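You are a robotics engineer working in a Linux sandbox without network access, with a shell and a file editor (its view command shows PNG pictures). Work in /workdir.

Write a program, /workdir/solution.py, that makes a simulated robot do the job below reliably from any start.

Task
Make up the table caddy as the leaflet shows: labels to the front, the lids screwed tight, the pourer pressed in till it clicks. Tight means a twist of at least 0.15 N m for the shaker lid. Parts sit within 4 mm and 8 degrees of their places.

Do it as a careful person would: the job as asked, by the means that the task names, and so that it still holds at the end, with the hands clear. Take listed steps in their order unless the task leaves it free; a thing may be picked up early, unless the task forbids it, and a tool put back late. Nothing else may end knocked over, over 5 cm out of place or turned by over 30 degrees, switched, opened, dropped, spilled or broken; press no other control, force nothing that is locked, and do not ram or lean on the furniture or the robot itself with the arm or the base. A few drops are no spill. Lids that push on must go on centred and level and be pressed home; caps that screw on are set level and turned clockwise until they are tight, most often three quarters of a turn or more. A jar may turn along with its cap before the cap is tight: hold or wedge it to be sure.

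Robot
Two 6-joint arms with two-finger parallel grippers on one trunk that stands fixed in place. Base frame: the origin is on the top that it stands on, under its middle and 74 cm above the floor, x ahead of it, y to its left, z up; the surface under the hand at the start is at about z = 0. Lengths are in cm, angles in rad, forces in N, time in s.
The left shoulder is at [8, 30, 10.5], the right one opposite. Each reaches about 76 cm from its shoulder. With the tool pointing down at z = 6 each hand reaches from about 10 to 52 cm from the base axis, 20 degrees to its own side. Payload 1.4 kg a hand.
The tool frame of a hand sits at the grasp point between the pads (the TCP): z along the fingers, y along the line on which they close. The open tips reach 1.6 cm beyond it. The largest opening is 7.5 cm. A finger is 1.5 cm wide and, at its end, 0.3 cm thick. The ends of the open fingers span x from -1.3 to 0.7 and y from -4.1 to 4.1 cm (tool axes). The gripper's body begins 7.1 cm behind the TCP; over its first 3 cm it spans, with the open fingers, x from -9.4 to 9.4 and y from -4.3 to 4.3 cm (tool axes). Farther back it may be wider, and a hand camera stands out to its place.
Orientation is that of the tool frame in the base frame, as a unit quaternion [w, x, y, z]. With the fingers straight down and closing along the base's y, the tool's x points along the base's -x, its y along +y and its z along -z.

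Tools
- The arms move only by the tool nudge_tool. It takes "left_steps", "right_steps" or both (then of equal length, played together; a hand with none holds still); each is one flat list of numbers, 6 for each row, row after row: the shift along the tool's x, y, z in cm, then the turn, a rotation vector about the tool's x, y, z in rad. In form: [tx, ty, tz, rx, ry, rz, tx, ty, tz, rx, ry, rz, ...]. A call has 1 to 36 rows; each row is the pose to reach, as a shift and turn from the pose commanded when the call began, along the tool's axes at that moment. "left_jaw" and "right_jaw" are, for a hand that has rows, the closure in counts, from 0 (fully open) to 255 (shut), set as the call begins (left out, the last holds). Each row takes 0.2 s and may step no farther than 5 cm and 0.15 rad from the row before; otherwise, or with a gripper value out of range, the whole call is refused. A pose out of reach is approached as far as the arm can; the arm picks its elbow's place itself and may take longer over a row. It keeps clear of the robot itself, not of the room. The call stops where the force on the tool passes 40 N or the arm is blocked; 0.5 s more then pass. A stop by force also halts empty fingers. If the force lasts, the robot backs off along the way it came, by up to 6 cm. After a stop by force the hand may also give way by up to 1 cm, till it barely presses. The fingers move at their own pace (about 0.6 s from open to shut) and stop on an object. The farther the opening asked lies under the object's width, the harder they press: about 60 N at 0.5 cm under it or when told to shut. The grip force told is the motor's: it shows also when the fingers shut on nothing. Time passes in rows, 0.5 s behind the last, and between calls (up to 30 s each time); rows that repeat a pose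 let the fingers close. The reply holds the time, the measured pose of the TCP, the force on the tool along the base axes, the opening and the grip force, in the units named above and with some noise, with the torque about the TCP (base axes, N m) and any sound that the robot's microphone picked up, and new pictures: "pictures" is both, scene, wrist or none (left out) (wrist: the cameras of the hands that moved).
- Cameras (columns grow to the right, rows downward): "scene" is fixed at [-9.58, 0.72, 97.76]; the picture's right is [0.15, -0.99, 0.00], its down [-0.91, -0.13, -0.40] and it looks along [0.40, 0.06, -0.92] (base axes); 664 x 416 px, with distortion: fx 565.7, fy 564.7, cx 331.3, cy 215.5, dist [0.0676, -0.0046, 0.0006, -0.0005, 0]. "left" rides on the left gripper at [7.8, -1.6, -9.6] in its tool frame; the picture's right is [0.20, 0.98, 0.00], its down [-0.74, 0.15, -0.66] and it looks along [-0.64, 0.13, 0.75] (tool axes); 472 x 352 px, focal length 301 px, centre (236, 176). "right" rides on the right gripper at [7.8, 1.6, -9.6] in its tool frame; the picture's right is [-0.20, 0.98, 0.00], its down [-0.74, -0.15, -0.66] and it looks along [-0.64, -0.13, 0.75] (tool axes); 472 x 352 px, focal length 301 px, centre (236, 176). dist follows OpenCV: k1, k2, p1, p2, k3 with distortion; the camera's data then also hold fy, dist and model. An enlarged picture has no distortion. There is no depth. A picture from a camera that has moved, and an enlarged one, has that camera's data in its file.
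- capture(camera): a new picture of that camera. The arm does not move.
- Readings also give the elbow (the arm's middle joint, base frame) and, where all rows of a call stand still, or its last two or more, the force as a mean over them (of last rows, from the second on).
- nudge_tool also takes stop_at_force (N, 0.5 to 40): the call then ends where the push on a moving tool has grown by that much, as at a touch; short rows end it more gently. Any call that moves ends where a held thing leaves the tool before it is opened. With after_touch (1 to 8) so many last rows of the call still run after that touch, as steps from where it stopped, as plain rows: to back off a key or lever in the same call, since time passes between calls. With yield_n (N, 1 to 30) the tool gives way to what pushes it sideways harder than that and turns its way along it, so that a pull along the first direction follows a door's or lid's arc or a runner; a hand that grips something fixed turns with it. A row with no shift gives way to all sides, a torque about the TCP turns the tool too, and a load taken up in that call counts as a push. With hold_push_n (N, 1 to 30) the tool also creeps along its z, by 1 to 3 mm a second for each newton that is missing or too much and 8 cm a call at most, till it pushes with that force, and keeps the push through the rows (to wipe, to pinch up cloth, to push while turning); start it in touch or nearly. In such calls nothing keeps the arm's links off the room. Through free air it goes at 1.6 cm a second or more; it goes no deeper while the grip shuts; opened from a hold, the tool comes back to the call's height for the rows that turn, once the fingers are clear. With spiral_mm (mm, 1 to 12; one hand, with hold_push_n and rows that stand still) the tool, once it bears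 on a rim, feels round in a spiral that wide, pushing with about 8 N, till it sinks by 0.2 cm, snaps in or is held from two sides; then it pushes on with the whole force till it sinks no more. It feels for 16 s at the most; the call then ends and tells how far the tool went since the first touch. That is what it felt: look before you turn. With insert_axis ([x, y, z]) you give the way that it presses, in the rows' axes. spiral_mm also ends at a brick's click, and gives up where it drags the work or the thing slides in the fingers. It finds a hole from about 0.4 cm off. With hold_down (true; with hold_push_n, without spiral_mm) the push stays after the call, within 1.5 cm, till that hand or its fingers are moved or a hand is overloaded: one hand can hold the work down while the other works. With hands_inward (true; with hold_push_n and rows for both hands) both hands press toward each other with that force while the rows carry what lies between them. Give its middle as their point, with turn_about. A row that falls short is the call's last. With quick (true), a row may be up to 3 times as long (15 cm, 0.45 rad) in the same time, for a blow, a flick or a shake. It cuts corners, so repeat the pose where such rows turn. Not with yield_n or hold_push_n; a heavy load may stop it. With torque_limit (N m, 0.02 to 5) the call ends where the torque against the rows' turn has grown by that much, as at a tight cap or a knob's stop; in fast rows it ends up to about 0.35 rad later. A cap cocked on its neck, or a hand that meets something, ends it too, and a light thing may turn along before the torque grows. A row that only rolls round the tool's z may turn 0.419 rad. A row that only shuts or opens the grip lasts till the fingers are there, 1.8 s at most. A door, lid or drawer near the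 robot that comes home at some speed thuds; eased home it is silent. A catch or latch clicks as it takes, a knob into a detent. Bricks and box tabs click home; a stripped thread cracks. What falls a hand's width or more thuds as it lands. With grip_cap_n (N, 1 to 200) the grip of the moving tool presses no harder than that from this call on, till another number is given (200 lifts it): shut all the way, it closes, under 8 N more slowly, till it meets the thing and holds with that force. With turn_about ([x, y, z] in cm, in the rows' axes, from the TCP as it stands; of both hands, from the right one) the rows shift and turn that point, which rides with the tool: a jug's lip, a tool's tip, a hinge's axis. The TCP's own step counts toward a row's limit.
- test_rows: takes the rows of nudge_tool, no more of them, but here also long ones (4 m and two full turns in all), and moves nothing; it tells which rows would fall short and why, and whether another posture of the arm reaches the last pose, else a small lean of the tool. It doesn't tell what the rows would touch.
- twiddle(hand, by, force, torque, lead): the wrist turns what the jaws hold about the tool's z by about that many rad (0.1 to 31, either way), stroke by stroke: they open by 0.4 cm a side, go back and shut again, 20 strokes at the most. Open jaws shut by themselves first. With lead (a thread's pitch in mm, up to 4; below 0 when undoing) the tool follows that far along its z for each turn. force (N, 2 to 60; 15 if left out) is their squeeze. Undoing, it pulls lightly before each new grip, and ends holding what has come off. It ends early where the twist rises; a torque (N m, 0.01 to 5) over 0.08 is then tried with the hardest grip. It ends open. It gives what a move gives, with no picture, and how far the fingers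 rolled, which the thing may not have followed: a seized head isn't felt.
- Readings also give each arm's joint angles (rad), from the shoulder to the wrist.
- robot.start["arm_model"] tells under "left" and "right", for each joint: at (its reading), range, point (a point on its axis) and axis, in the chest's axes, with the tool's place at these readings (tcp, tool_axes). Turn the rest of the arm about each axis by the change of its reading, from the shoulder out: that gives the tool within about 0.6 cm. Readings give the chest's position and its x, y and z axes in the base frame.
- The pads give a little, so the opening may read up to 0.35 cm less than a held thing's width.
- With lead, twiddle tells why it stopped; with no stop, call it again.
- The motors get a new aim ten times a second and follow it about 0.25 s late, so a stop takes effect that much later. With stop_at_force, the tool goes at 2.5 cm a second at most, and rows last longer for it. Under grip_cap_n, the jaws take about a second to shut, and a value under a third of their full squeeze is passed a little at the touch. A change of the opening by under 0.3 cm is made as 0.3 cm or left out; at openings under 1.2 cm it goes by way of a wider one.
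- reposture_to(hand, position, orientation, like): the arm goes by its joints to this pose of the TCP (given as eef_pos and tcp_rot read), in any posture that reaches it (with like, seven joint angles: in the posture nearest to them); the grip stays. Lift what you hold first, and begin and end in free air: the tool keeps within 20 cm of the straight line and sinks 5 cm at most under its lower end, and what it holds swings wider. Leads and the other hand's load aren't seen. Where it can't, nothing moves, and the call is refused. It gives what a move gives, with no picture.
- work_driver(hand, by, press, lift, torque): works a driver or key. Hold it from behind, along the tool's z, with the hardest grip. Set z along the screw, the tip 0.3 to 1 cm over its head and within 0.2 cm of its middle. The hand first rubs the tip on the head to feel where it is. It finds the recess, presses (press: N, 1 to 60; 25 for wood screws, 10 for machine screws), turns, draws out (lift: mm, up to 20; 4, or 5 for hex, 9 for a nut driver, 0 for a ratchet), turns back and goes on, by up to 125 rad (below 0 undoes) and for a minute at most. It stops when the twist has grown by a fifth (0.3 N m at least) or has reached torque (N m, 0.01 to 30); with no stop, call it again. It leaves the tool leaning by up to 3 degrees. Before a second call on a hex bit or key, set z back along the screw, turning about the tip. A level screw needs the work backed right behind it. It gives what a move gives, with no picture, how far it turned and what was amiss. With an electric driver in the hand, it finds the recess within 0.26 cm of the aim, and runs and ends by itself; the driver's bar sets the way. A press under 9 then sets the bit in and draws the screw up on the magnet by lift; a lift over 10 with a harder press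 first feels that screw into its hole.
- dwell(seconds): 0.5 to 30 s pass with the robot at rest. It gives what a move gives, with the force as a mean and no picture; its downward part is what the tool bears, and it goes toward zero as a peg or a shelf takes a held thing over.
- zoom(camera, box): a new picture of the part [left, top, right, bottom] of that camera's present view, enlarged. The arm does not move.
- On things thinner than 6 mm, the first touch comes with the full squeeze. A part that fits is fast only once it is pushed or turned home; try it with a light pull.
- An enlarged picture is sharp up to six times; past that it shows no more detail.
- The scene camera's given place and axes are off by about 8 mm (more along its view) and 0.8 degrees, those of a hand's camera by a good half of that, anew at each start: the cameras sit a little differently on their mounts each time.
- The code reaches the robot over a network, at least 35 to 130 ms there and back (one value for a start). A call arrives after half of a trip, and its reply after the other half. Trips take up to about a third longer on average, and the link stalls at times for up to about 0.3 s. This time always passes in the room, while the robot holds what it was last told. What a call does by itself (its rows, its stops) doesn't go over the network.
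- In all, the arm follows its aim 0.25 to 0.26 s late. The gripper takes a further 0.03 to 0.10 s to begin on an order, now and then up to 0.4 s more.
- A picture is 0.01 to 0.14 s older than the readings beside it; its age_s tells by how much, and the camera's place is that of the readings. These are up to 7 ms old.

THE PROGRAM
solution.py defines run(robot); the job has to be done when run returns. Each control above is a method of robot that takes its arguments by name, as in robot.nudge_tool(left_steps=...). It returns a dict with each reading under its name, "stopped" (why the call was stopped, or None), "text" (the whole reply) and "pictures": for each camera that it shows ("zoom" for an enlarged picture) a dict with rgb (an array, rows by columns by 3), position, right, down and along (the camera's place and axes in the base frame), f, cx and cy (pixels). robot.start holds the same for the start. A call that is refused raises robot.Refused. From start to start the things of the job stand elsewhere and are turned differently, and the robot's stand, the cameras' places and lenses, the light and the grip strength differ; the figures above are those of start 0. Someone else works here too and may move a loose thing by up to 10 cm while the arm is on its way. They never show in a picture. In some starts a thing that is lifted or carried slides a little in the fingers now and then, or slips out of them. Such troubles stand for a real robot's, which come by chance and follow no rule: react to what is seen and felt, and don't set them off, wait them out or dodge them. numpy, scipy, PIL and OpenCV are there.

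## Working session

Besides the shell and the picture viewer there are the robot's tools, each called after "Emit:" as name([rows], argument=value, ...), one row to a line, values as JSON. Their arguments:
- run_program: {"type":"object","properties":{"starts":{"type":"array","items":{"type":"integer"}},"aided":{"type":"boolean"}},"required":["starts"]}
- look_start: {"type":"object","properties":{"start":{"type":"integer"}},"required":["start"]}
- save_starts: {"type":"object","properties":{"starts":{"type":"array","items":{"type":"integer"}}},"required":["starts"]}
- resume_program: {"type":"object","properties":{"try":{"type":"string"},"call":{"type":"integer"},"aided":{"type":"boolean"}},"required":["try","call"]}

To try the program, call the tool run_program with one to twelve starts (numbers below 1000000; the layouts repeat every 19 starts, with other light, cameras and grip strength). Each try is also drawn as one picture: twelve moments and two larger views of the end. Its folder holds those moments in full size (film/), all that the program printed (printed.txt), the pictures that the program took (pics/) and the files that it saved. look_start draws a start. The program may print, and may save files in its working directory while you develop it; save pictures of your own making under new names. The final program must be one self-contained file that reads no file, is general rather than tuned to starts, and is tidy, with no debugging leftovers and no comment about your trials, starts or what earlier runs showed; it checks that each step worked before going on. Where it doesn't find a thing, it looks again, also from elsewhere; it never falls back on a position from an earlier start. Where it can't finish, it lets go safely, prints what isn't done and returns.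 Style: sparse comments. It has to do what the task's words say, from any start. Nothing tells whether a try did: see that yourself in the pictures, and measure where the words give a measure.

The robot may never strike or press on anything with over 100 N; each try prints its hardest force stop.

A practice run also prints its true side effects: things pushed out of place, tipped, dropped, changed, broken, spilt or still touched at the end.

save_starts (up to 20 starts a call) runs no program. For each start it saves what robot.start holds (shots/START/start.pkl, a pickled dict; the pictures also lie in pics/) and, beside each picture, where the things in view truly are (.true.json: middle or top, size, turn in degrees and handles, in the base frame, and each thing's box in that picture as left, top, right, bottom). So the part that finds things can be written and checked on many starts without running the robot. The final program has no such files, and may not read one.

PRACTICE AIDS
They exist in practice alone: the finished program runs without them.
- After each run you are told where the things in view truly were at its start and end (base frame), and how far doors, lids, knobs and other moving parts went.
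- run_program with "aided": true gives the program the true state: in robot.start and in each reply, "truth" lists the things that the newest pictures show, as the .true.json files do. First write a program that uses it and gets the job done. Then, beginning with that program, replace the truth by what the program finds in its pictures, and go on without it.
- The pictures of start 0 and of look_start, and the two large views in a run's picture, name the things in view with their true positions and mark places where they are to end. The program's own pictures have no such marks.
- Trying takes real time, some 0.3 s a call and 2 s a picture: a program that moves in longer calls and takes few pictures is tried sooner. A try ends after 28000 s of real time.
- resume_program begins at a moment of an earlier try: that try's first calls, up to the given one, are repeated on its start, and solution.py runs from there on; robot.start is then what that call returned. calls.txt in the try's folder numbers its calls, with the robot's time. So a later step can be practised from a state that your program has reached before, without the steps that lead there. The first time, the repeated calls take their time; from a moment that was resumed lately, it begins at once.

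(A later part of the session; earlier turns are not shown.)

Emit:
run_program(starts=[49,52,53,54,55,56], aided=true)

```text
start 49: the program ran to its end; ended at 1582 s after 742 calls; force stops 0; side effects: none; picture: runs/032_start49/film.png
truly, at the start (base frame, cm): cheese shaker middle [41.2, 22.3, 4.9], turned -177.0 degrees; chilli shaker middle [40.1, 36.4, 4.7], turned 141.0 degrees; oregano shaker middle [46.3, -23.0, 4.9], turned -22.0 degrees; oil cruet middle [36.1, -50.0, 2.4], turned -77.0 degrees; table number sign middle [35.7, -30.1, 8.4], turned -88.0 degrees; shaker lid middle [31.8, 21.5, 1.7], turned -123.0 degrees; shaker lid middle [30.7, 30.2, 1.7], turned -90.0 degrees; shaker lid middle [28.1, -25.9, 1.7], turned -88.0 degrees; oil pourer middle [28.9, -34.8, 4.1], turned -88.0 degrees; sign rest middle [35.7, -30.1, 2.6], turned -88.0 degrees; white parts board middle [36.7, 26.0, 0.4], turned -90.0 degrees; grey parts board middle [36.2, -30.0, 1.1], turned -88.0 degrees; table caddy middle [37.7, -2.0, 2.5], turned -90.0 degrees; napkin middle [36.1, -57.5, 1.4], its own corners [[40.2, -60.4, 0.1], [35.0, -66.6, 1.7], [25.7, -54.1, 0.1], [46.0, -44.4, 0.1]], 35% lying open; caddy leaflet middle [62.2, -4.9, 13.3], turned -90.0 degrees
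truly, at the end (base frame, cm): cheese shaker middle [36.3, 9.7, 5.1], turned -91.0 degrees; chilli shaker middle [36.2, 1.9, 5.1], turned -91.0 degrees; oregano shaker middle [36.2, -6.0, 5.1], turned -91.0 degrees; oil cruet middle [36.4, -13.8, 7.3], turned -90.0 degrees; table number sign middle [41.4, -2.0, 8.1], turned -91.0 degrees; shaker lid middle [36.3, 9.7, 8.9], turned -47.0 degrees; shaker lid middle [36.2, 1.9, 8.9], turned -55.0 degrees; shaker lid middle [36.2, -6.0, 8.9], turned 3.0 degrees; oil pourer middle [36.4, -13.8, 15.4], turned 0.0 degrees; napkin middle [36.0, -57.5, 1.4], its own corners [[40.2, -60.4, 0.1], [35.0, -66.6, 1.7], [25.6, -54.1, 0.1], [45.9, -44.4, 0.1]], 35% lying open; sign rest middle [35.6, -30.1, 2.6], turned -88.0 degrees; grey parts board middle [36.2, -30.0, 1.1], turned -88.0 degrees; white parts board middle [36.7, 26.0, 0.4], turned -90.0 degrees
the caddy is made up
calls 743 cpu 178 MB 494

start 52: the program ran to its end; ended at 1140 s after 425 calls; force stops 0; side effects: none; picture: runs/032_start52/film.png
truly, at the start (base frame, cm): cheese shaker middle [48.2, 44.3, 4.9], turned 115.0 degrees; chilli shaker middle [40.1, 50.7, 4.9], turned 140.0 degrees; oregano shaker middle [43.1, -2.3, 4.9], turned -54.0 degrees; oil cruet middle [40.7, -17.8, 7.1], turned -68.0 degrees; table number sign middle [36.2, -10.0, 8.4], turned -90.0 degrees; shaker lid middle [30.7, 41.8, 1.7], turned -90.0 degrees; shaker lid middle [30.7, 50.2, 1.7], turned -90.0 degrees; shaker lid middle [28.7, -5.5, 1.7], turned -90.0 degrees; oil pourer middle [29.2, -14.5, 4.1], turned -90.0 degrees; napkin middle [36.2, -37.1, 1.6], its own corners [[40.2, -40.3, 0.1], [35.0, -46.2, 1.6], [25.8, -34.1, 0.1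], [46.0, -24.5, 0.1]], 34% lying open; sign rest middle [36.2, -10.0, 2.6], turned -90.0 degrees; grey parts board middle [36.7, -10.0, 1.1], turned -90.0 degrees; white parts board middle [36.7, 46.0, 0.4], turned -90.0 degrees; table caddy middle [37.7, 18.0, 2.5], turned -90.0 degrees
truly, at the end (base frame, cm): cheese shaker middle [36.2, 29.7, 5.1], turned -90.0 degrees; chilli shaker middle [14.4, 24.2, 4.1], turned 170.0 degrees; oregano shaker middle [43.1, -2.3, 4.9], turned -54.0 degrees; oil cruet middle [40.7, -17.8, 7.1], turned -68.0 degrees; table number sign middle [36.2, -10.0, 8.4], turned -90.0 degrees; shaker lid middle [30.7, 41.8, 1.7], turned -90.0 degrees; shaker lid middle [30.7, 50.2, 1.7], turned -90.0 degrees; shaker lid middle [28.7, -5.5, 1.7], turned -90.0 degrees; oil pourer middle [29.2, -14.5, 4.1], turned -90.0 degrees; napkin middle [36.2, -37.1, 1.6], its own corners [[40.2, -40.3, 0.1], [35.0, -46.2, 1.6], [25.8, -34.1, 0.1], [46.0, -24.5, 0.1]], 34% lying open; white parts board middle [36.7, 46.0, 0.4], turned -90.0 degrees
setback: the hand met something on its way to the chilli
setback: the hand met something on its way to the chilli
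setback: the hand met something on its way to the chilli
setback: the hand met something on its way to the chilli
setback: the hand met something on its way to the chilli
setback: the hand met something on its way to the chilli
setback: the hand met something on its way to the chilli
setback: the hand met something on its way to the chilli
not done: chilli shaker in its pocket; oregano shaker in its pocket; lid tight on the cheese shaker; lid tight on the chilli shaker; lid tight on the oregano shaker; cruet in its pocket; pourer pressed in; sign in its slot
calls 426 cpu 198 MB 665

start 53: the program ran to its end; ended at 1553 s after 724 calls; force stops 0; side effects: none; picture: runs/032_start53/film.png
truly, at the start (base frame, cm): cheese shaker middle [45.6, 8.0, 4.9], turned -20.0 degrees; chilli shaker middle [38.6, 12.7, 4.9], turned 62.0 degrees; oregano shaker middle [42.8, -30.6, 4.6], turned 90.0 degrees; oil cruet middle [38.6, -48.1, 7.1], turned -81.0 degrees; table number sign middle [32.1, -41.1, 8.4], turned -91.0 degrees; shaker lid middle [30.1, 21.1, 1.7], turned -97.0 degrees; shaker lid middle [24.7, -36.5, 1.7], turned -91.0 degrees; oil pourer middle [23.3, -42.0, 2.0], turned -79.0 degrees; white parts board middle [35.5, 16.2, 0.4], turned -97.0 degrees; sign rest middle [32.1, -41.1, 2.6], turned -91.0 degrees; grey parts board middle [32.6, -41.2, 1.1], turned -91.0 degrees; napkin middle [36.2, -67.1, 1.6], its own corners [[40.2, -70.3, 0.1], [35.0, -76.2, 1.6], [25.8, -64.1, 0.1], [46.0, -54.5, 0.1]], 34% lying open; table caddy middle [37.7, -12.0, 2.5], turned -90.0 degrees; caddy leaflet middle [62.8, -9.4, 13.3], turned -92.0 degrees
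truly, at the end (base frame, cm): cheese shaker middle [36.3, -0.2, 5.1], turned -92.0 degrees; chilli shaker middle [36.4, -8.1, 5.1], turned -91.0 degrees; oregano shaker middle [36.4, -15.9, 5.1], turned -90.0 degrees; oil cruet middle [36.4, -23.6, 7.3], turned -91.0 degrees; table number sign middle [41.5, -11.9, 8.1], turned -90.0 degrees; shaker lid middle [36.3, -0.2, 8.9], turned 179.0 degrees; shaker lid middle [36.4, -8.2, 8.9], turned -26.0 degrees; shaker lid middle [36.4, -15.9, 8.9], turned -60.0 degrees; oil pourer middle [36.4, -23.6, 15.4], turned 119.0 degrees; sign rest middle [32.1, -41.1, 2.6], turned -91.0 degrees; grey parts board middle [32.6, -41.2, 1.1], turned -91.0 degrees; napkin middle [36.2, -67.1, 1.6], its own corners [[40.2, -70.3, 0.1], [35.0, -76.2, 1.6], [25.8, -64.1, 0.1], [46.0, -54.5, 0.1]], 34% lying open; white parts board middle [35.5, 16.2, 0.4], turned -97.0 degrees
the caddy is made up
calls 725 cpu 161 MB 510

start 54: the program ran to its end; ended at 1426 s after 667 calls; force stops 0; side effects: none; picture: runs/032_start54/film.png
truly, at the start (base frame, cm): cheese shaker middle [43.0, 44.2, 4.9], turned -60.0 degrees; chilli shaker middle [37.4, 34.5, 4.9], turned -173.0 degrees; oregano shaker middle [37.7, -8.1, 4.9], turned 91.0 degrees; oil cruet middle [45.3, -13.1, 7.1], turned -177.0 degrees; table number sign middle [36.0, -15.0, 8.4], turned -91.0 degrees; shaker lid middle [30.7, 36.8, 1.7], turned -90.0 degrees; shaker lid middle [30.7, 45.2, 1.7], turned -90.0 degrees; shaker lid middle [28.6, -10.3, 1.7], turned -91.0 degrees; oil pourer middle [28.9, -19.3, 4.1], turned -91.0 degrees; white parts board middle [36.7, 41.0, 0.4], turned -90.0 degrees; napkin middle [36.2, -42.1, 1.6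], its own corners [[40.2, -45.3, 0.1], [35.0, -51.2, 1.6], [25.8, -39.1, 0.1], [46.0, -29.5, 0.1]], 34% lying open; sign rest middle [36.0, -15.0, 2.6], turned -91.0 degrees; grey parts board middle [36.5, -15.0, 1.1], turned -91.0 degrees; table caddy middle [37.7, 13.0, 2.5], turned -90.0 degrees; caddy leaflet middle [63.2, 13.0, 13.3], turned -90.0 degrees
truly, at the end (base frame, cm): cheese shaker middle [36.4, 24.6, 5.1], turned -91.0 degrees; chilli shaker middle [36.2, 17.0, 5.1], turned -90.0 degrees; oregano shaker middle [36.2, 9.2, 5.1], turned -89.0 degrees; oil cruet middle [36.4, 1.3, 7.3], turned -90.0 degrees; table number sign middle [41.1, 12.9, 8.1], turned -90.0 degrees; shaker lid middle [36.4, 24.6, 8.9], turned 74.0 degrees; shaker lid middle [36.2, 9.2, 8.9], turned 48.0 degrees; shaker lid middle [36.2, 17.0, 8.9], turned -46.0 degrees; oil pourer middle [36.4, 1.3, 15.4], turned -78.0 degrees; white parts board middle [36.7, 41.0, 0.4], turned -90.0 degrees; napkin middle [36.2, -42.1, 1.6], its own corners [[40.2, -45.3, 0.1], [35.0, -51.2, 1.6], [25.8, -39.1, 0.1], [46.0, -29.5, 0.1]], 34% lying open
setback: the hand met something on its way to the sign
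setback: the hand met something on its way to the sign
the caddy is made up
calls 668 cpu 145 MB 504

start 55: the program ran to its end; ended at 1583 s after 770 calls; force stops 0; side effects: none; picture: runs/032_start55/film.png
truly, at the start (base frame, cm): cheese shaker middle [46.9, 26.9, 4.9], turned 90.0 degrees; chilli shaker middle [41.3, 34.8, 4.9], turned -70.0 degrees; oregano shaker middle [46.2, -26.8, 4.9], turned 15.0 degrees; oil cruet middle [42.5, -37.7, 7.1], turned 98.0 degrees; table number sign middle [36.2, -30.0, 8.4], turned -90.0 degrees; shaker lid middle [28.6, 20.9, 1.7], turned -168.0 degrees; shaker lid middle [30.0, 30.3, 1.7], turned -89.0 degrees; shaker lid middle [28.7, -25.5, 1.7], turned -90.0 degrees; oil pourer middle [29.2, -31.6, 2.0], turned -123.0 degrees; sign rest middle [36.2, -30.0, 2.6], turned -90.0 degrees; grey parts board middle [36.7, -30.0, 1.1], turned -90.0 degrees; white parts board middle [36.1, 26.2, 0.4], turned -89.0 degrees; napkin middle [36.2, -57.1, 1.6], its own corners [[40.2, -60.3, 0.1], [35.0, -66.2, 1.6], [25.8, -54.1, 0.1], [46.0, -44.5, 0.1]], 34% lying open; table caddy middle [37.7, -2.0, 2.5], turned -90.0 degrees; caddy leaflet middle [62.4, 0.1, 13.3], turned -88.0 degrees
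truly, at the end (base frame, cm): cheese shaker middle [36.3, 9.8, 5.1], turned -91.0 degrees; chilli shaker middle [36.3, 1.8, 5.1], turned -90.0 degrees; oregano shaker middle [36.3, -6.0, 5.1], turned -90.0 degrees; oil cruet middle [36.4, -13.7, 7.3], turned -90.0 degrees; table number sign middle [41.5, -2.0, 8.1], turned -90.0 degrees; shaker lid middle [36.3, 9.8, 8.9], turned -77.0 degrees; shaker lid middle [36.3, -6.0, 8.9], turned -71.0 degrees; shaker lid middle [36.3, 1.8, 8.9], turned -14.0 degrees; oil pourer middle [36.4, -13.7, 15.4], turned 146.0 degrees; napkin middle [36.2, -57.1, 1.6], its own corners [[40.2, -60.3, 0.1], [35.0, -66.2, 1.6], [25.8, -54.1, 0.1], [46.0, -44.5, 0.1]], 34% lying open; sign rest middle [36.0, -30.0, 2.6], turned -90.0 degrees; grey parts board middle [36.7, -30.0, 1.1], turned -90.0 degrees; white parts board middle [36.1, 26.2, 0.4], turned -89.0 degrees
the caddy is made up
calls 771 cpu 149 MB 530

start 56: the program ran to its end; ended at 1714 s after 779 calls; force stops 0; side effects: none; picture: runs/032_start56/film.png
truly, at the start (base frame, cm): cheese shaker middle [48.5, 27.8, 4.9], turned -111.0 degrees; chilli shaker middle [40.8, 46.5, 4.7], turned -42.0 degrees; oregano shaker middle [42.2, -13.5, 4.9], turned 33.0 degrees; oil cruet middle [57.1, -23.2, 3.0], turned 89.0 degrees; table number sign middle [34.6, -20.2, 8.4], turned -88.0 degrees; shaker lid middle [30.2, 31.4, 1.7], turned -88.0 degrees; shaker lid middle [31.5, 43.5, 1.7], turned -147.0 degrees; shaker lid middle [27.0, -16.0, 1.7], turned -88.0 degrees; oil pourer middle [26.5, -23.1, 2.0], turned -80.0 degrees; sign rest middle [34.6, -20.2, 2.6], turned -88.0 degrees; grey parts board middle [35.1, -20.2, 1.1],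 turned -88.0 degrees; white parts board middle [36.0, 35.9, 0.4], turned -88.0 degrees; napkin middle [36.2, -47.1, 1.6], its own corners [[40.2, -50.3, 0.1], [35.0, -56.2, 1.6], [25.8, -44.1, 0.1], [46.0, -34.5, 0.1]], 34% lying open; table caddy middle [37.7, 8.0, 2.5], turned -90.0 degrees; caddy leaflet middle [63.2, 8.0, 13.3], turned -90.0 degrees
truly, at the end (base frame, cm): cheese shaker middle [36.2, 19.8, 5.1], turned -89.0 degrees; chilli shaker middle [36.4, 12.0, 5.1], turned -91.0 degrees; oregano shaker middle [36.2, 4.2, 5.1], turned -90.0 degrees; oil cruet middle [36.4, -3.7, 7.3], turned -90.0 degrees; table number sign middle [41.4, 7.9, 8.1], turned -90.0 degrees; shaker lid middle [36.2, 19.8, 8.9], turned 20.0 degrees; shaker lid middle [36.2, 4.2, 8.9], turned -144.0 degrees; shaker lid middle [36.4, 12.0, 8.9], turned 74.0 degrees; oil pourer middle [36.4, -3.7, 15.4], turned 145.0 degrees; napkin middle [36.2, -47.1, 1.6], its own corners [[40.2, -50.3, 0.1], [35.0, -56.2, 1.6], [25.8, -44.1, 0.1], [46.0, -34.5, 0.1]], 34% lying open; white parts board middle [36.0, 35.9, 0.4], turned -88.0 degrees; sign rest middle [34.7, -20.2, 2.6], turned -88.0 degrees; grey parts board middle [35.2, -20.2, 1.1], turned -88.0 degrees
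the caddy is made up
calls 780 cpu 195 MB 610
```

```bash
cd /workdir && ls runs | tail -20 && wc -l src/*.py
```

```text
029_start33
029_start37
029_start38
029_start42
030_start43
030_start44
030_start45
030_start46
031_start44
031_start47
031_start48
031_start49
031_start50
031_start51
032_start49
032_start52
032_start53
032_start54
032_start55
032_start56
   165 src/a_geom.py
   282 src/b_vision.py
   178 src/c_shapes.py
   111 src/d_room.py
   336 src/e_arm.py
    66 src/f_calib.py
   247 src/g_sight.py
   229 src/h_bench.py
   153 src/i_plan.py
   170 src/j_hands.py
   319 src/k_job.py
  2256 total
```

```bash
cd /workdir && cat runs/032_start52/lines.txt | cut -c1-220 | head -150
```

```text
64    seek oil 0.75 0.64 507 0.50 [ 41. -18.   0.] 0.56 0.45 566 0.50 [ 42. -18.   1.]
66    measure oil 1 0.84 0.69 162 0.84 #0 oil d[-0.07  0.1   0.  ] t0/0 y-0
68    measure oil 2 0.81 0.66 330 0.74 #1 oil d[-0.06  0.03  0.  ] t0/0 y-0
68    seek oregano 0.84 0.67 681 0.74 [43. -2.  1.]
68    seek chilli 0.84 0.66 768 0.77 [40. 50.  1.]
68    seek cheese 0.77 0.57 674 0.87 [48. 44.  0.] 0.75 0.55 564 0.86 [48. 44.  0.] 0.72 0.50 670 0.92 [49. 44.  1.]
71    measure cheese 1 0.85 0.69 147 0.90 #2 cheese d[0.28 0.04 0.  ] t0/0 y-0
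73    measure cheese 2 0.90 0.70 294 0.92 #3 cheese d[0.32 0.05 0.  ] t0/0 y-0
73    seek lid 0.96 0.77 319 0.90 [31. 42.  0.]
73    seek lid 0.93 0.74 367 0.87 [29. -6.  1.]
73    seek lid 0.86 0.69 418 0.80 [31. 50.  1.]
73    seek sign 0.92 0.80 400 0.57 [ 36. -10.   1.] 0.41 0.37 311 0.23 [ 43. -14.   1.]
73    seek pourer 0.96 0.79 542 0.76 [ 29. -15.   1.]
snap wake call 93 MB 540
95    measure cheese 1 0.84 0.69 148 0.88 #4 cheese d[0.16 0.08 0.  ] t0/0 y-0
95    marks [0.22  nan  nan 0.09]
97    measure cheese 2 0.89 0.70 293 0.92 #5 cheese d[0.09 0.12 0.  ] t0/0 y-0
97    marks [0.22  nan 0.23 0.09]
99    measure cheese 3 0.90 0.69 439 0.94 #6 cheese d[0.09 0.11 0.  ] t0/0 y-0
99    marks [0.22  nan 0.23 0.25]
99  leg cheese d[0.09 0.11 0.  ] t0/0 y-0 faced left tilt -15 w4.6 cost 9.0 [24.   12.03  0.  ]
102    pregrasp 0.81 0.86 143 [ 0.12  0.1  -0.2 ] #7 cheese d[ 0.24  0.2  -0.2 ] t0/0 y-0 faced
108    shut F [1.3, -0.5, 1.0] Mz 0.02 op 4.57 err [-0.02 -0.06 -0.05] 0.4
110    hold 0.79 0.83 89 [0.1  0.07 0.05 0.   0.29 0.19] #8 cheese d[ 0.26  0.12 -0.22] t1/1 y-1 faced
112    hold 0.74 0.83 89 [ 0.   -0.    0.01  0.08  0.05  0.03] #9 cheese d[ 0.11  0.09 -0.06] t1/1 y-1 faced
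112    poise F [1.5, -1.2, -1.0] Mz 0.03 op 4.57 err [0.18 0.1  0.14] 0.8
114    lower F [-0.1, -1.0, -0.7] Mz 0.02 op 4.57 err [-0.16 -0.04  0.02] 0.4
115    lower F [0.0, -0.6, -0.8] Mz 0.0 op 4.57 err [-0.02 -0.04  0.02] 0.4
116    lower F [0.6, -0.7, 3.7] Mz -0.02 op 4.57 err [-0.   -0.08  0.39] 0.3
121    measure cheese 1 0.77 0.61 147 0.85 #10 cheese d[0.07 0.11 0.  ] t0/0 y-0 faced
123    measure cheese 2 0.81 0.63 303 0.86 #11 cheese d[0.16 0.09 0.  ] t0/0 y-0 faced
123  leg cheese d[0.16 0.09 0.  ] t0/0 y-0 faced left tilt -15 w4.6 cost 1.3 final
126    pregrasp 0.80 0.88 150 [-0.07  0.06 -0.04] #12 cheese d[ 0.13  0.15 -0.04] t1/0 y-1 faced
131    shut F [0.5, -1.1, 0.8] Mz 0.06 op 4.56 err [ 0.11  0.06 -0.09] 0.2
133    hold 0.73 0.81 102 [ 0.15  0.07 -0.07  0.18  0.14  0.05] #13 cheese d[ 0.18  0.11 -0.05] t1/1 y-1 faced
135    hold 0.80 0.75 103 [ 0.03  0.   -0.04  0.2  -0.23 -0.08] #14 cheese d[ 0.16  0.09 -0.18] t0/0 y0 faced
135    caddy 0.85 131 [-0.1   0.08 -0.09  0.03  0.1  -0.02] #15 caddy d[ 0.07  0.12 -0.29] t0/0 y-0
135    poise F [2.1, -0.6, -0.6] Mz 0.06 op 4.56 err [-0.19 -0.15  0.29] 0.2
140    hold 0.80 0.75 103 [ 0.01  0.   -0.01  0.05 -0.19  0.04] #16 cheese d[ 0.08  0.13 -0.1 ] t0/1 y-0 faced
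140    caddy 0.87 125 [-0.13  0.06 -0.11  0.05  0.11 -0.04] #17 caddy d[ 0.04  0.1  -0.31] t0/0 y-0
140    poise F [0.8, -0.7, -1.8] Mz 0.01 op 4.56 err [ 0.08  0.08 -0.05] 0.3
146    over F [-0.4, -0.3, -2.9] Mz 0.03 op 4.56 err [-0.07  0.02 -0.04] 0.2
147    lower F [2.1, -0.6, -0.5] Mz -0.04 op 4.56 err [ 0.24 -0.02  0.26] 0.6
148    lower F [1.0, 0.2, -0.4] Mz -0.03 op 4.56 err [-0.11  0.04 -0.05] 0.3
149    lower F [0.7, -0.8, -1.5] Mz 0.01 op 4.56 err [-0.03 -0.02  0.01] 0.2
150    lower F [0.7, -0.3, -0.7] Mz -0.01 op 4.56 err [-0.06 -0.01 -0.1 ] 0.1
151    lower F [-0.1, 0.2, -0.5] Mz -0.03 op 4.56 err [ 0.08 -0.02  0.04] 0.3
152    lower F [0.6, -0.7, 0.6] Mz 0.0 op 4.56 err [-0.11  0.04  0.03] 0.1
153    lower F [-1.7, 1.1, 3.6] Mz -0.02 op 4.56 err [-0.08 -0.    0.29] 0.1
158    measure cheese 1 0.86 0.77 123 0.70 #18 cheese d[0.04 0.11 0.  ] t0/0 y-0
158    marks [0.8 nan nan nan]
160    measure cheese 2 0.85 0.72 243 0.69 #19 cheese d[0.09 0.09 0.  ] t0/0 y-0 faced
160  pocketed cheese d[0.09 0.09 0.  ] t0/0 y-0 faced
snap 1 call 160 MB 540
162    measure chilli 1 0.87 0.75 157 0.75 #20 chilli d[0.07 0.09 0.  ] t0/0 y0
162    marks [ nan  nan  nan 0.29]
164    measure chilli 2 0.88 0.74 309 0.72 #21 chilli d[0.07 0.11 0.  ] t0/0 y0
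164    marks [0.19 0.31  nan 0.3 ]
166    measure chilli 3 0.89 0.74 466 0.72 #22 chilli d[0.1  0.12 0.  ] t0/0 y0
166    marks [0.24 0.31  nan 0.29]
166  leg chilli d[0.1  0.12 0.  ] t0/0 y0 faced left tilt -30 w4.6 cost 8.4 [24.   22.03  0.  ]
169    pregrasp 0.84 0.83 144 [-0.02 -0.13 -0.17] #23 chilli d[ 0.12 -0.01 -0.17] t1/0 y-0 faced
177    shut F [0.9, 1.0, -1.0] Mz 0.01 op 4.56 err [0.03 0.04 0.16] 0.4
179    hold 0.75 0.84 94 [ 0.24  0.08  0.19  0.21 -3.32  0.17] #24 chilli d[ 0.1   0.13 -0.21] t3/1 y-0 faced
181    hold 0.77 0.89 102 [-0.22 -0.01  0.55 -0.29 10.65  0.02] #25 BAD chilli d[ 0.58  0.18 -0.42] t11/4 y-0 faced
181  slid 0.77 0.69 [-0.22 -0.01  0.55 -0.29 10.65  0.02] BAD chilli d[ 0.58  0.18 -0.42] t11/4 y-0 faced
181    poise F [0.7, 0.1, -0.4] Mz -0.04 op 4.56 err [ 0.3   0.17 -0.27] 11.4
184    hold 0.77 0.90 101 [ 0.   -0.01 -0.   -0.08  0.02 -0.06] #26 BAD chilli d[ 0.6   0.09 -0.33] t0/8 y0 faced
184    poise F [0.4, 1.8, -2.2] Mz -0.04 op 4.56 err [-0.06  0.02  0.03] 0.1
186    lower F [0.3, -0.1, -1.4] Mz -0.01 op 4.56 err [-0.01 -0.03  0.06] 0.2
187    lower F [0.0, -0.1, -0.1] Mz 0.03 op 4.56 err [-0.01 -0.06  0.04] 0.6
188    lower F [-2.3, 0.4, 6.6] Mz 0.06 op 4.56 err [ 0.04 -0.09  0.45] 0.6
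193    measure chilli 1 0.84 0.69 156 0.84 #27 chilli d[0.31 0.04 0.  ] t0/0 y-1 faced
195    measure chilli 2 0.52 0.41 304 0.51 #28 BAD chilli d[ 9.81 -2.26  0.  ] t0/0 y19 faced
197    measure chilli 3 0.37 0.30 460 0.31 #29 BAD chilli d[ 9.83 -2.26  0.  ] t0/0 y109 faced
207    seek chilli 0.91 0.74 313 0.83 [15. 24.  0.]
209    measure chilli 1 0.84 0.70 156 0.82 #30 chilli d[0.03 0.14 0.  ] t0/0 y-0
209    marks [ nan  nan  nan 0.88]
211    measure chilli 2 0.84 0.68 313 0.74 #31 chilli d[0.01 0.07 0.  ] t0/0 y-0 faced
211  leg chilli d[0.01 0.07 0.  ] t0/0 y-0 faced right tilt -60 w5.9 cost 20.0 [19.    6.03  0.  ]
215    pregrasp 0.80 0.86 130 [ 0.15 -0.09  0.17] #32 chilli d[ 0.19 -0.03  0.17] t1/0 y1 faced
218   ! right hand out of reach, approached as far as the arm can: row 3 (row 3: the arm would meet the robot's body; short by 0.5 cm and 0.0 rad)
219   grasp:1787 < fetch:1965 < pocket:1998 < persist:2194
snap trouble220 call 219 MB 665
225   caddy at 0.86 312 [-0.58 -1.62  0.04] #33 BAD caddy d[-0.41 -1.59 -0.16] t0/0 y-3
227    measure chilli 1 0.85 0.71 157 0.79 #34 chilli d[0.25 0.05 0.  ] t0/0 y-0 faced
229    measure chilli 2 0.88 0.71 313 0.82 #35 BAD chilli d[0.13 0.08 0.  ] t0/0 y90 faced
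229  leg chilli d[0.13 0.08 0.  ] t0/0 y-0 faced right tilt -60 w5.9 cost 20.1 [19.   10.41  0.  ]
233    pregrasp 0.82 0.88 121 [ 0.07 -0.17  0.18] #36 chilli d[ 0.21 -0.07  0.18] t0/0 y3 faced
236   ! right hand out of reach, approached as far as the arm can: row 3 (row 3: the arm would meet the robot's body; short by 0.5 cm and 0.0 rad)
237   grasp:1787 < fetch:1965 < pocket:1998 < persist:2194
snap trouble238 call 237 MB 665
243   caddy at 0.81 317 [0.54 1.66 0.02] #37 caddy d[ 0.13  0.07 -0.18] t0/0 y-0
246    measure oil 1 0.75 0.65 169 0.59 #38 oil d[-0.08  0.    0.  ] t0/0 y-1
246    marks [0.93  nan  nan  nan]
248    measure oil 2 0.76 0.64 309 0.60 #39 oil d[-0.06 -0.07  0.  ] t0/0 y-1 faced
250    measure oregano 1 0.85 0.69 145 0.90 #40 oregano d[0.1  0.04 0.  ] t0/0 y-1
250    marks [0.85  nan  nan  nan]
252    measure oregano 2 0.87 0.68 302 0.87 #41 oregano d[ 0.1  -0.05  0.  ] t0/0 y-1 faced
255    measure chilli 1 0.85 0.71 157 0.78 #42 BAD chilli d[0.23 0.09 0.  ] t0/0 y89 faced
257    measure chilli 2 0.88 0.71 313 0.81 #43 chilli d[0.13 0.12 0.  ] t0/0 y-1 faced
259    measure lid 1 0.87 0.81 72 0.78 #44 lid d[0.11 0.13 0.  ] t0/0 y0
261    measure lid 2 0.94 0.80 143 0.86 #45 lid d[0.12 0.15 0.  ] t0/0 y0
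264    measure lid 1 0.84 0.76 76 0.81 #46 lid d[0.06 0.08 0.  ] t0/0 y0
266    measure lid 2 0.93 0.78 145 0.88 #47 lid d[0.04 0.06 0.  ] t0/0 y0
269    measure lid 1 0.88 0.82 76 0.79 #48 lid d[-0.04 -0.    0.  ] t0/0 y0
271    measure lid 2 0.97 0.83 148 0.86 #49 lid d[0.03 0.04 0.  ] t0/0 y0
274    measure sign 1 0.84 0.81 84 0.62 #50 sign d[ 0.07 -0.32 -0.02] t0/0 y-0 faced
276    measure sign 2 0.94 0.85 165 0.64 #51 sign d[-0.01 -0.12 -0.02] t0/0 y-1 faced
278    measure pourer 1 0.83 0.76 121 0.60 #52 pourer d[-0.13  0.07  0.  ] t0/0 y0
280    measure pourer 2 0.90 0.78 242 0.69 #53 pourer d[ 0.01 -0.02  0.  ] t0/0 y0
283    measure chilli 1 0.85 0.71 157 0.79 #54 chilli d[0.24 0.12 0.  ] t0/0 y-1 faced
285    measure chilli 2 0.88 0.71 313 0.82 #55 chilli d[0.13 0.12 0.  ] t0/0 y-1 faced
285  leg chilli d[0.13 0.12 0.  ] t0/0 y-1 faced right tilt -60 w5.9 cost 20.4 [19.    6.07  0.  ]
289    pregrasp 0.82 0.87 119 [ 0.01 -0.16  0.14] #56 chilli d[ 0.18 -0.05  0.14] t1/0 y2 faced
292   ! right hand out of reach, approached as far as the arm can: row 3 (row 3: the arm would meet the robot's body; short by 0.6 cm and 0.0 rad)
293   grasp:1787 < fetch:1965 < pocket:1998 < persist:2194
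snap trouble294 call 293 MB 665
299   caddy at 0.86 310 [-0.55 -1.61  0.01] #57 BAD caddy d[-0.43 -1.55 -0.19] t0/0 y-3
301    measure chilli 1 0.85 0.71 157 0.79 #58 chilli d[0.24 0.05 0.  ] t0/0 y-0 faced
303    measure chilli 2 0.88 0.71 313 0.81 #59 chilli d[0.14 0.08 0.  ] t0/0 y-0 faced
303  leg chilli d[0.14 0.08 0.  ] t0/0 y-0 faced right tilt -60 w5.9 cost 20.4 [19.   10.46  0.  ]
307    pregrasp 0.82 0.86 122 [ 0.02 -0.17  0.15] #60 chilli d[ 0.19 -0.1   0.15] t0/0 y3 faced
310   ! right hand out of reach, approached as far as the arm can: row 3 (row 3: the arm would meet the robot's body; short by 0.6 cm and 0.0 rad)
311   grasp:1787 < fetch:1965 < pocket:1998 < persist:2194
snap trouble312 call 311 MB 665
317   caddy at 0.87 396 [ 0.42  1.55 -0.07] #61 caddy d[ 0.    0.01 -0.27] t0/0 y-0
319    measure chilli 1 0.85 0.72 157 0.78 #62 BAD chilli d[0.23 0.1  0.  ] t0/0 y89 faced
321    measure chilli 2 0.88 0.71 306 0.82 #63 chilli d[0.1  0.12 0.  ] t0/0 y-1 faced
321  leg chilli d[0.1  0.12 0.  ] t0/0 y-1 faced right tilt -60 w5.9 cost 22.5 [19.    6.01  0.  ]
325    pregrasp 0.79 0.87 128 [-0.   -0.13  0.16] #64 chilli d[ 0.12 -0.01  0.16] t0/0 y1 faced
328   ! right hand out of reach, approached as far as the arm can: row 3 (row 3: the arm would meet the robot's body; short by 0.8 cm and 0.0 rad)
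329   grasp:1787 < fetch:1965 < pocket:1998 < persist:2194
snap trouble330 call 329 MB 665
335   caddy at 0.87 325 [ 0.05 -0.62 -0.18] #65 BAD caddy d[ 0.04 -0.62 -0.38] t0/0 y-2
338    measure oil 1 0.75 0.66 169 0.57 #66 oil d[-0.08  0.02  0.  ] t0/0 y-1 faced
340    measure oil 2 0.73 0.66 337 0.38 #67 oil d[-0.02 -0.13  0.  ] t0/0 y-1 faced
343    measure oregano 1 0.81 0.68 149 0.78 #68 oregano d[ 0.09 -0.01  0.  ] t0/0 y-1 faced
345    measure oregano 2 0.81 0.64 304 0.81 #69 oregano d[0.13 0.   0.  ] t0/0 y-1 faced
347    measure chilli 1 0.82 0.68 157 0.78 #70 BAD chilli d[0.08 0.17 0.  ] t0/0 y179 faced
349    measure chilli 2 0.86 0.70 314 0.79 #71 chilli d[0.11 0.12 0.  ] t0/0 y-1 faced
351    measure lid 1 0.87 0.81 72 0.79 #72 lid d[0.03 0.09 0.  ] t0/0 y0
353    measure lid 2 0.94 0.80 143 0.87 #73 lid d[0.08 0.11 0.  ] t0/0 y0
356    measure lid 1 0.83 0.74 88 0.81 #74 lid d[-0.01  0.07  0.  ] t0/0 y0
359    measure lid 2 0.93 0.78 145 0.88 #75 lid d[0.03 0.03 0.  ] t0/0 y0
362    measure lid 1 0.88 0.82 76 0.78 #76 lid d[-0.03  0.02  0.  ] t0/0 y0
364    measure lid 2 0.96 0.82 146 0.86 #77 lid d[0.04 0.08 0.  ] t0/0 y0
367    measure sign 1 0.84 0.82 81 0.61 #78 sign d[ 0.1  -0.04 -0.02] t0/0 y0 faced
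369    measure sign 2 0.94 0.86 162 0.63 #79 sign d[-0.01 -0.02 -0.02] t0/0 y-0 faced
371    measure pourer 1 0.85 0.79 122 0.61 #80 pourer d[-0.12  0.07  0.  ] t0/0 y0
```

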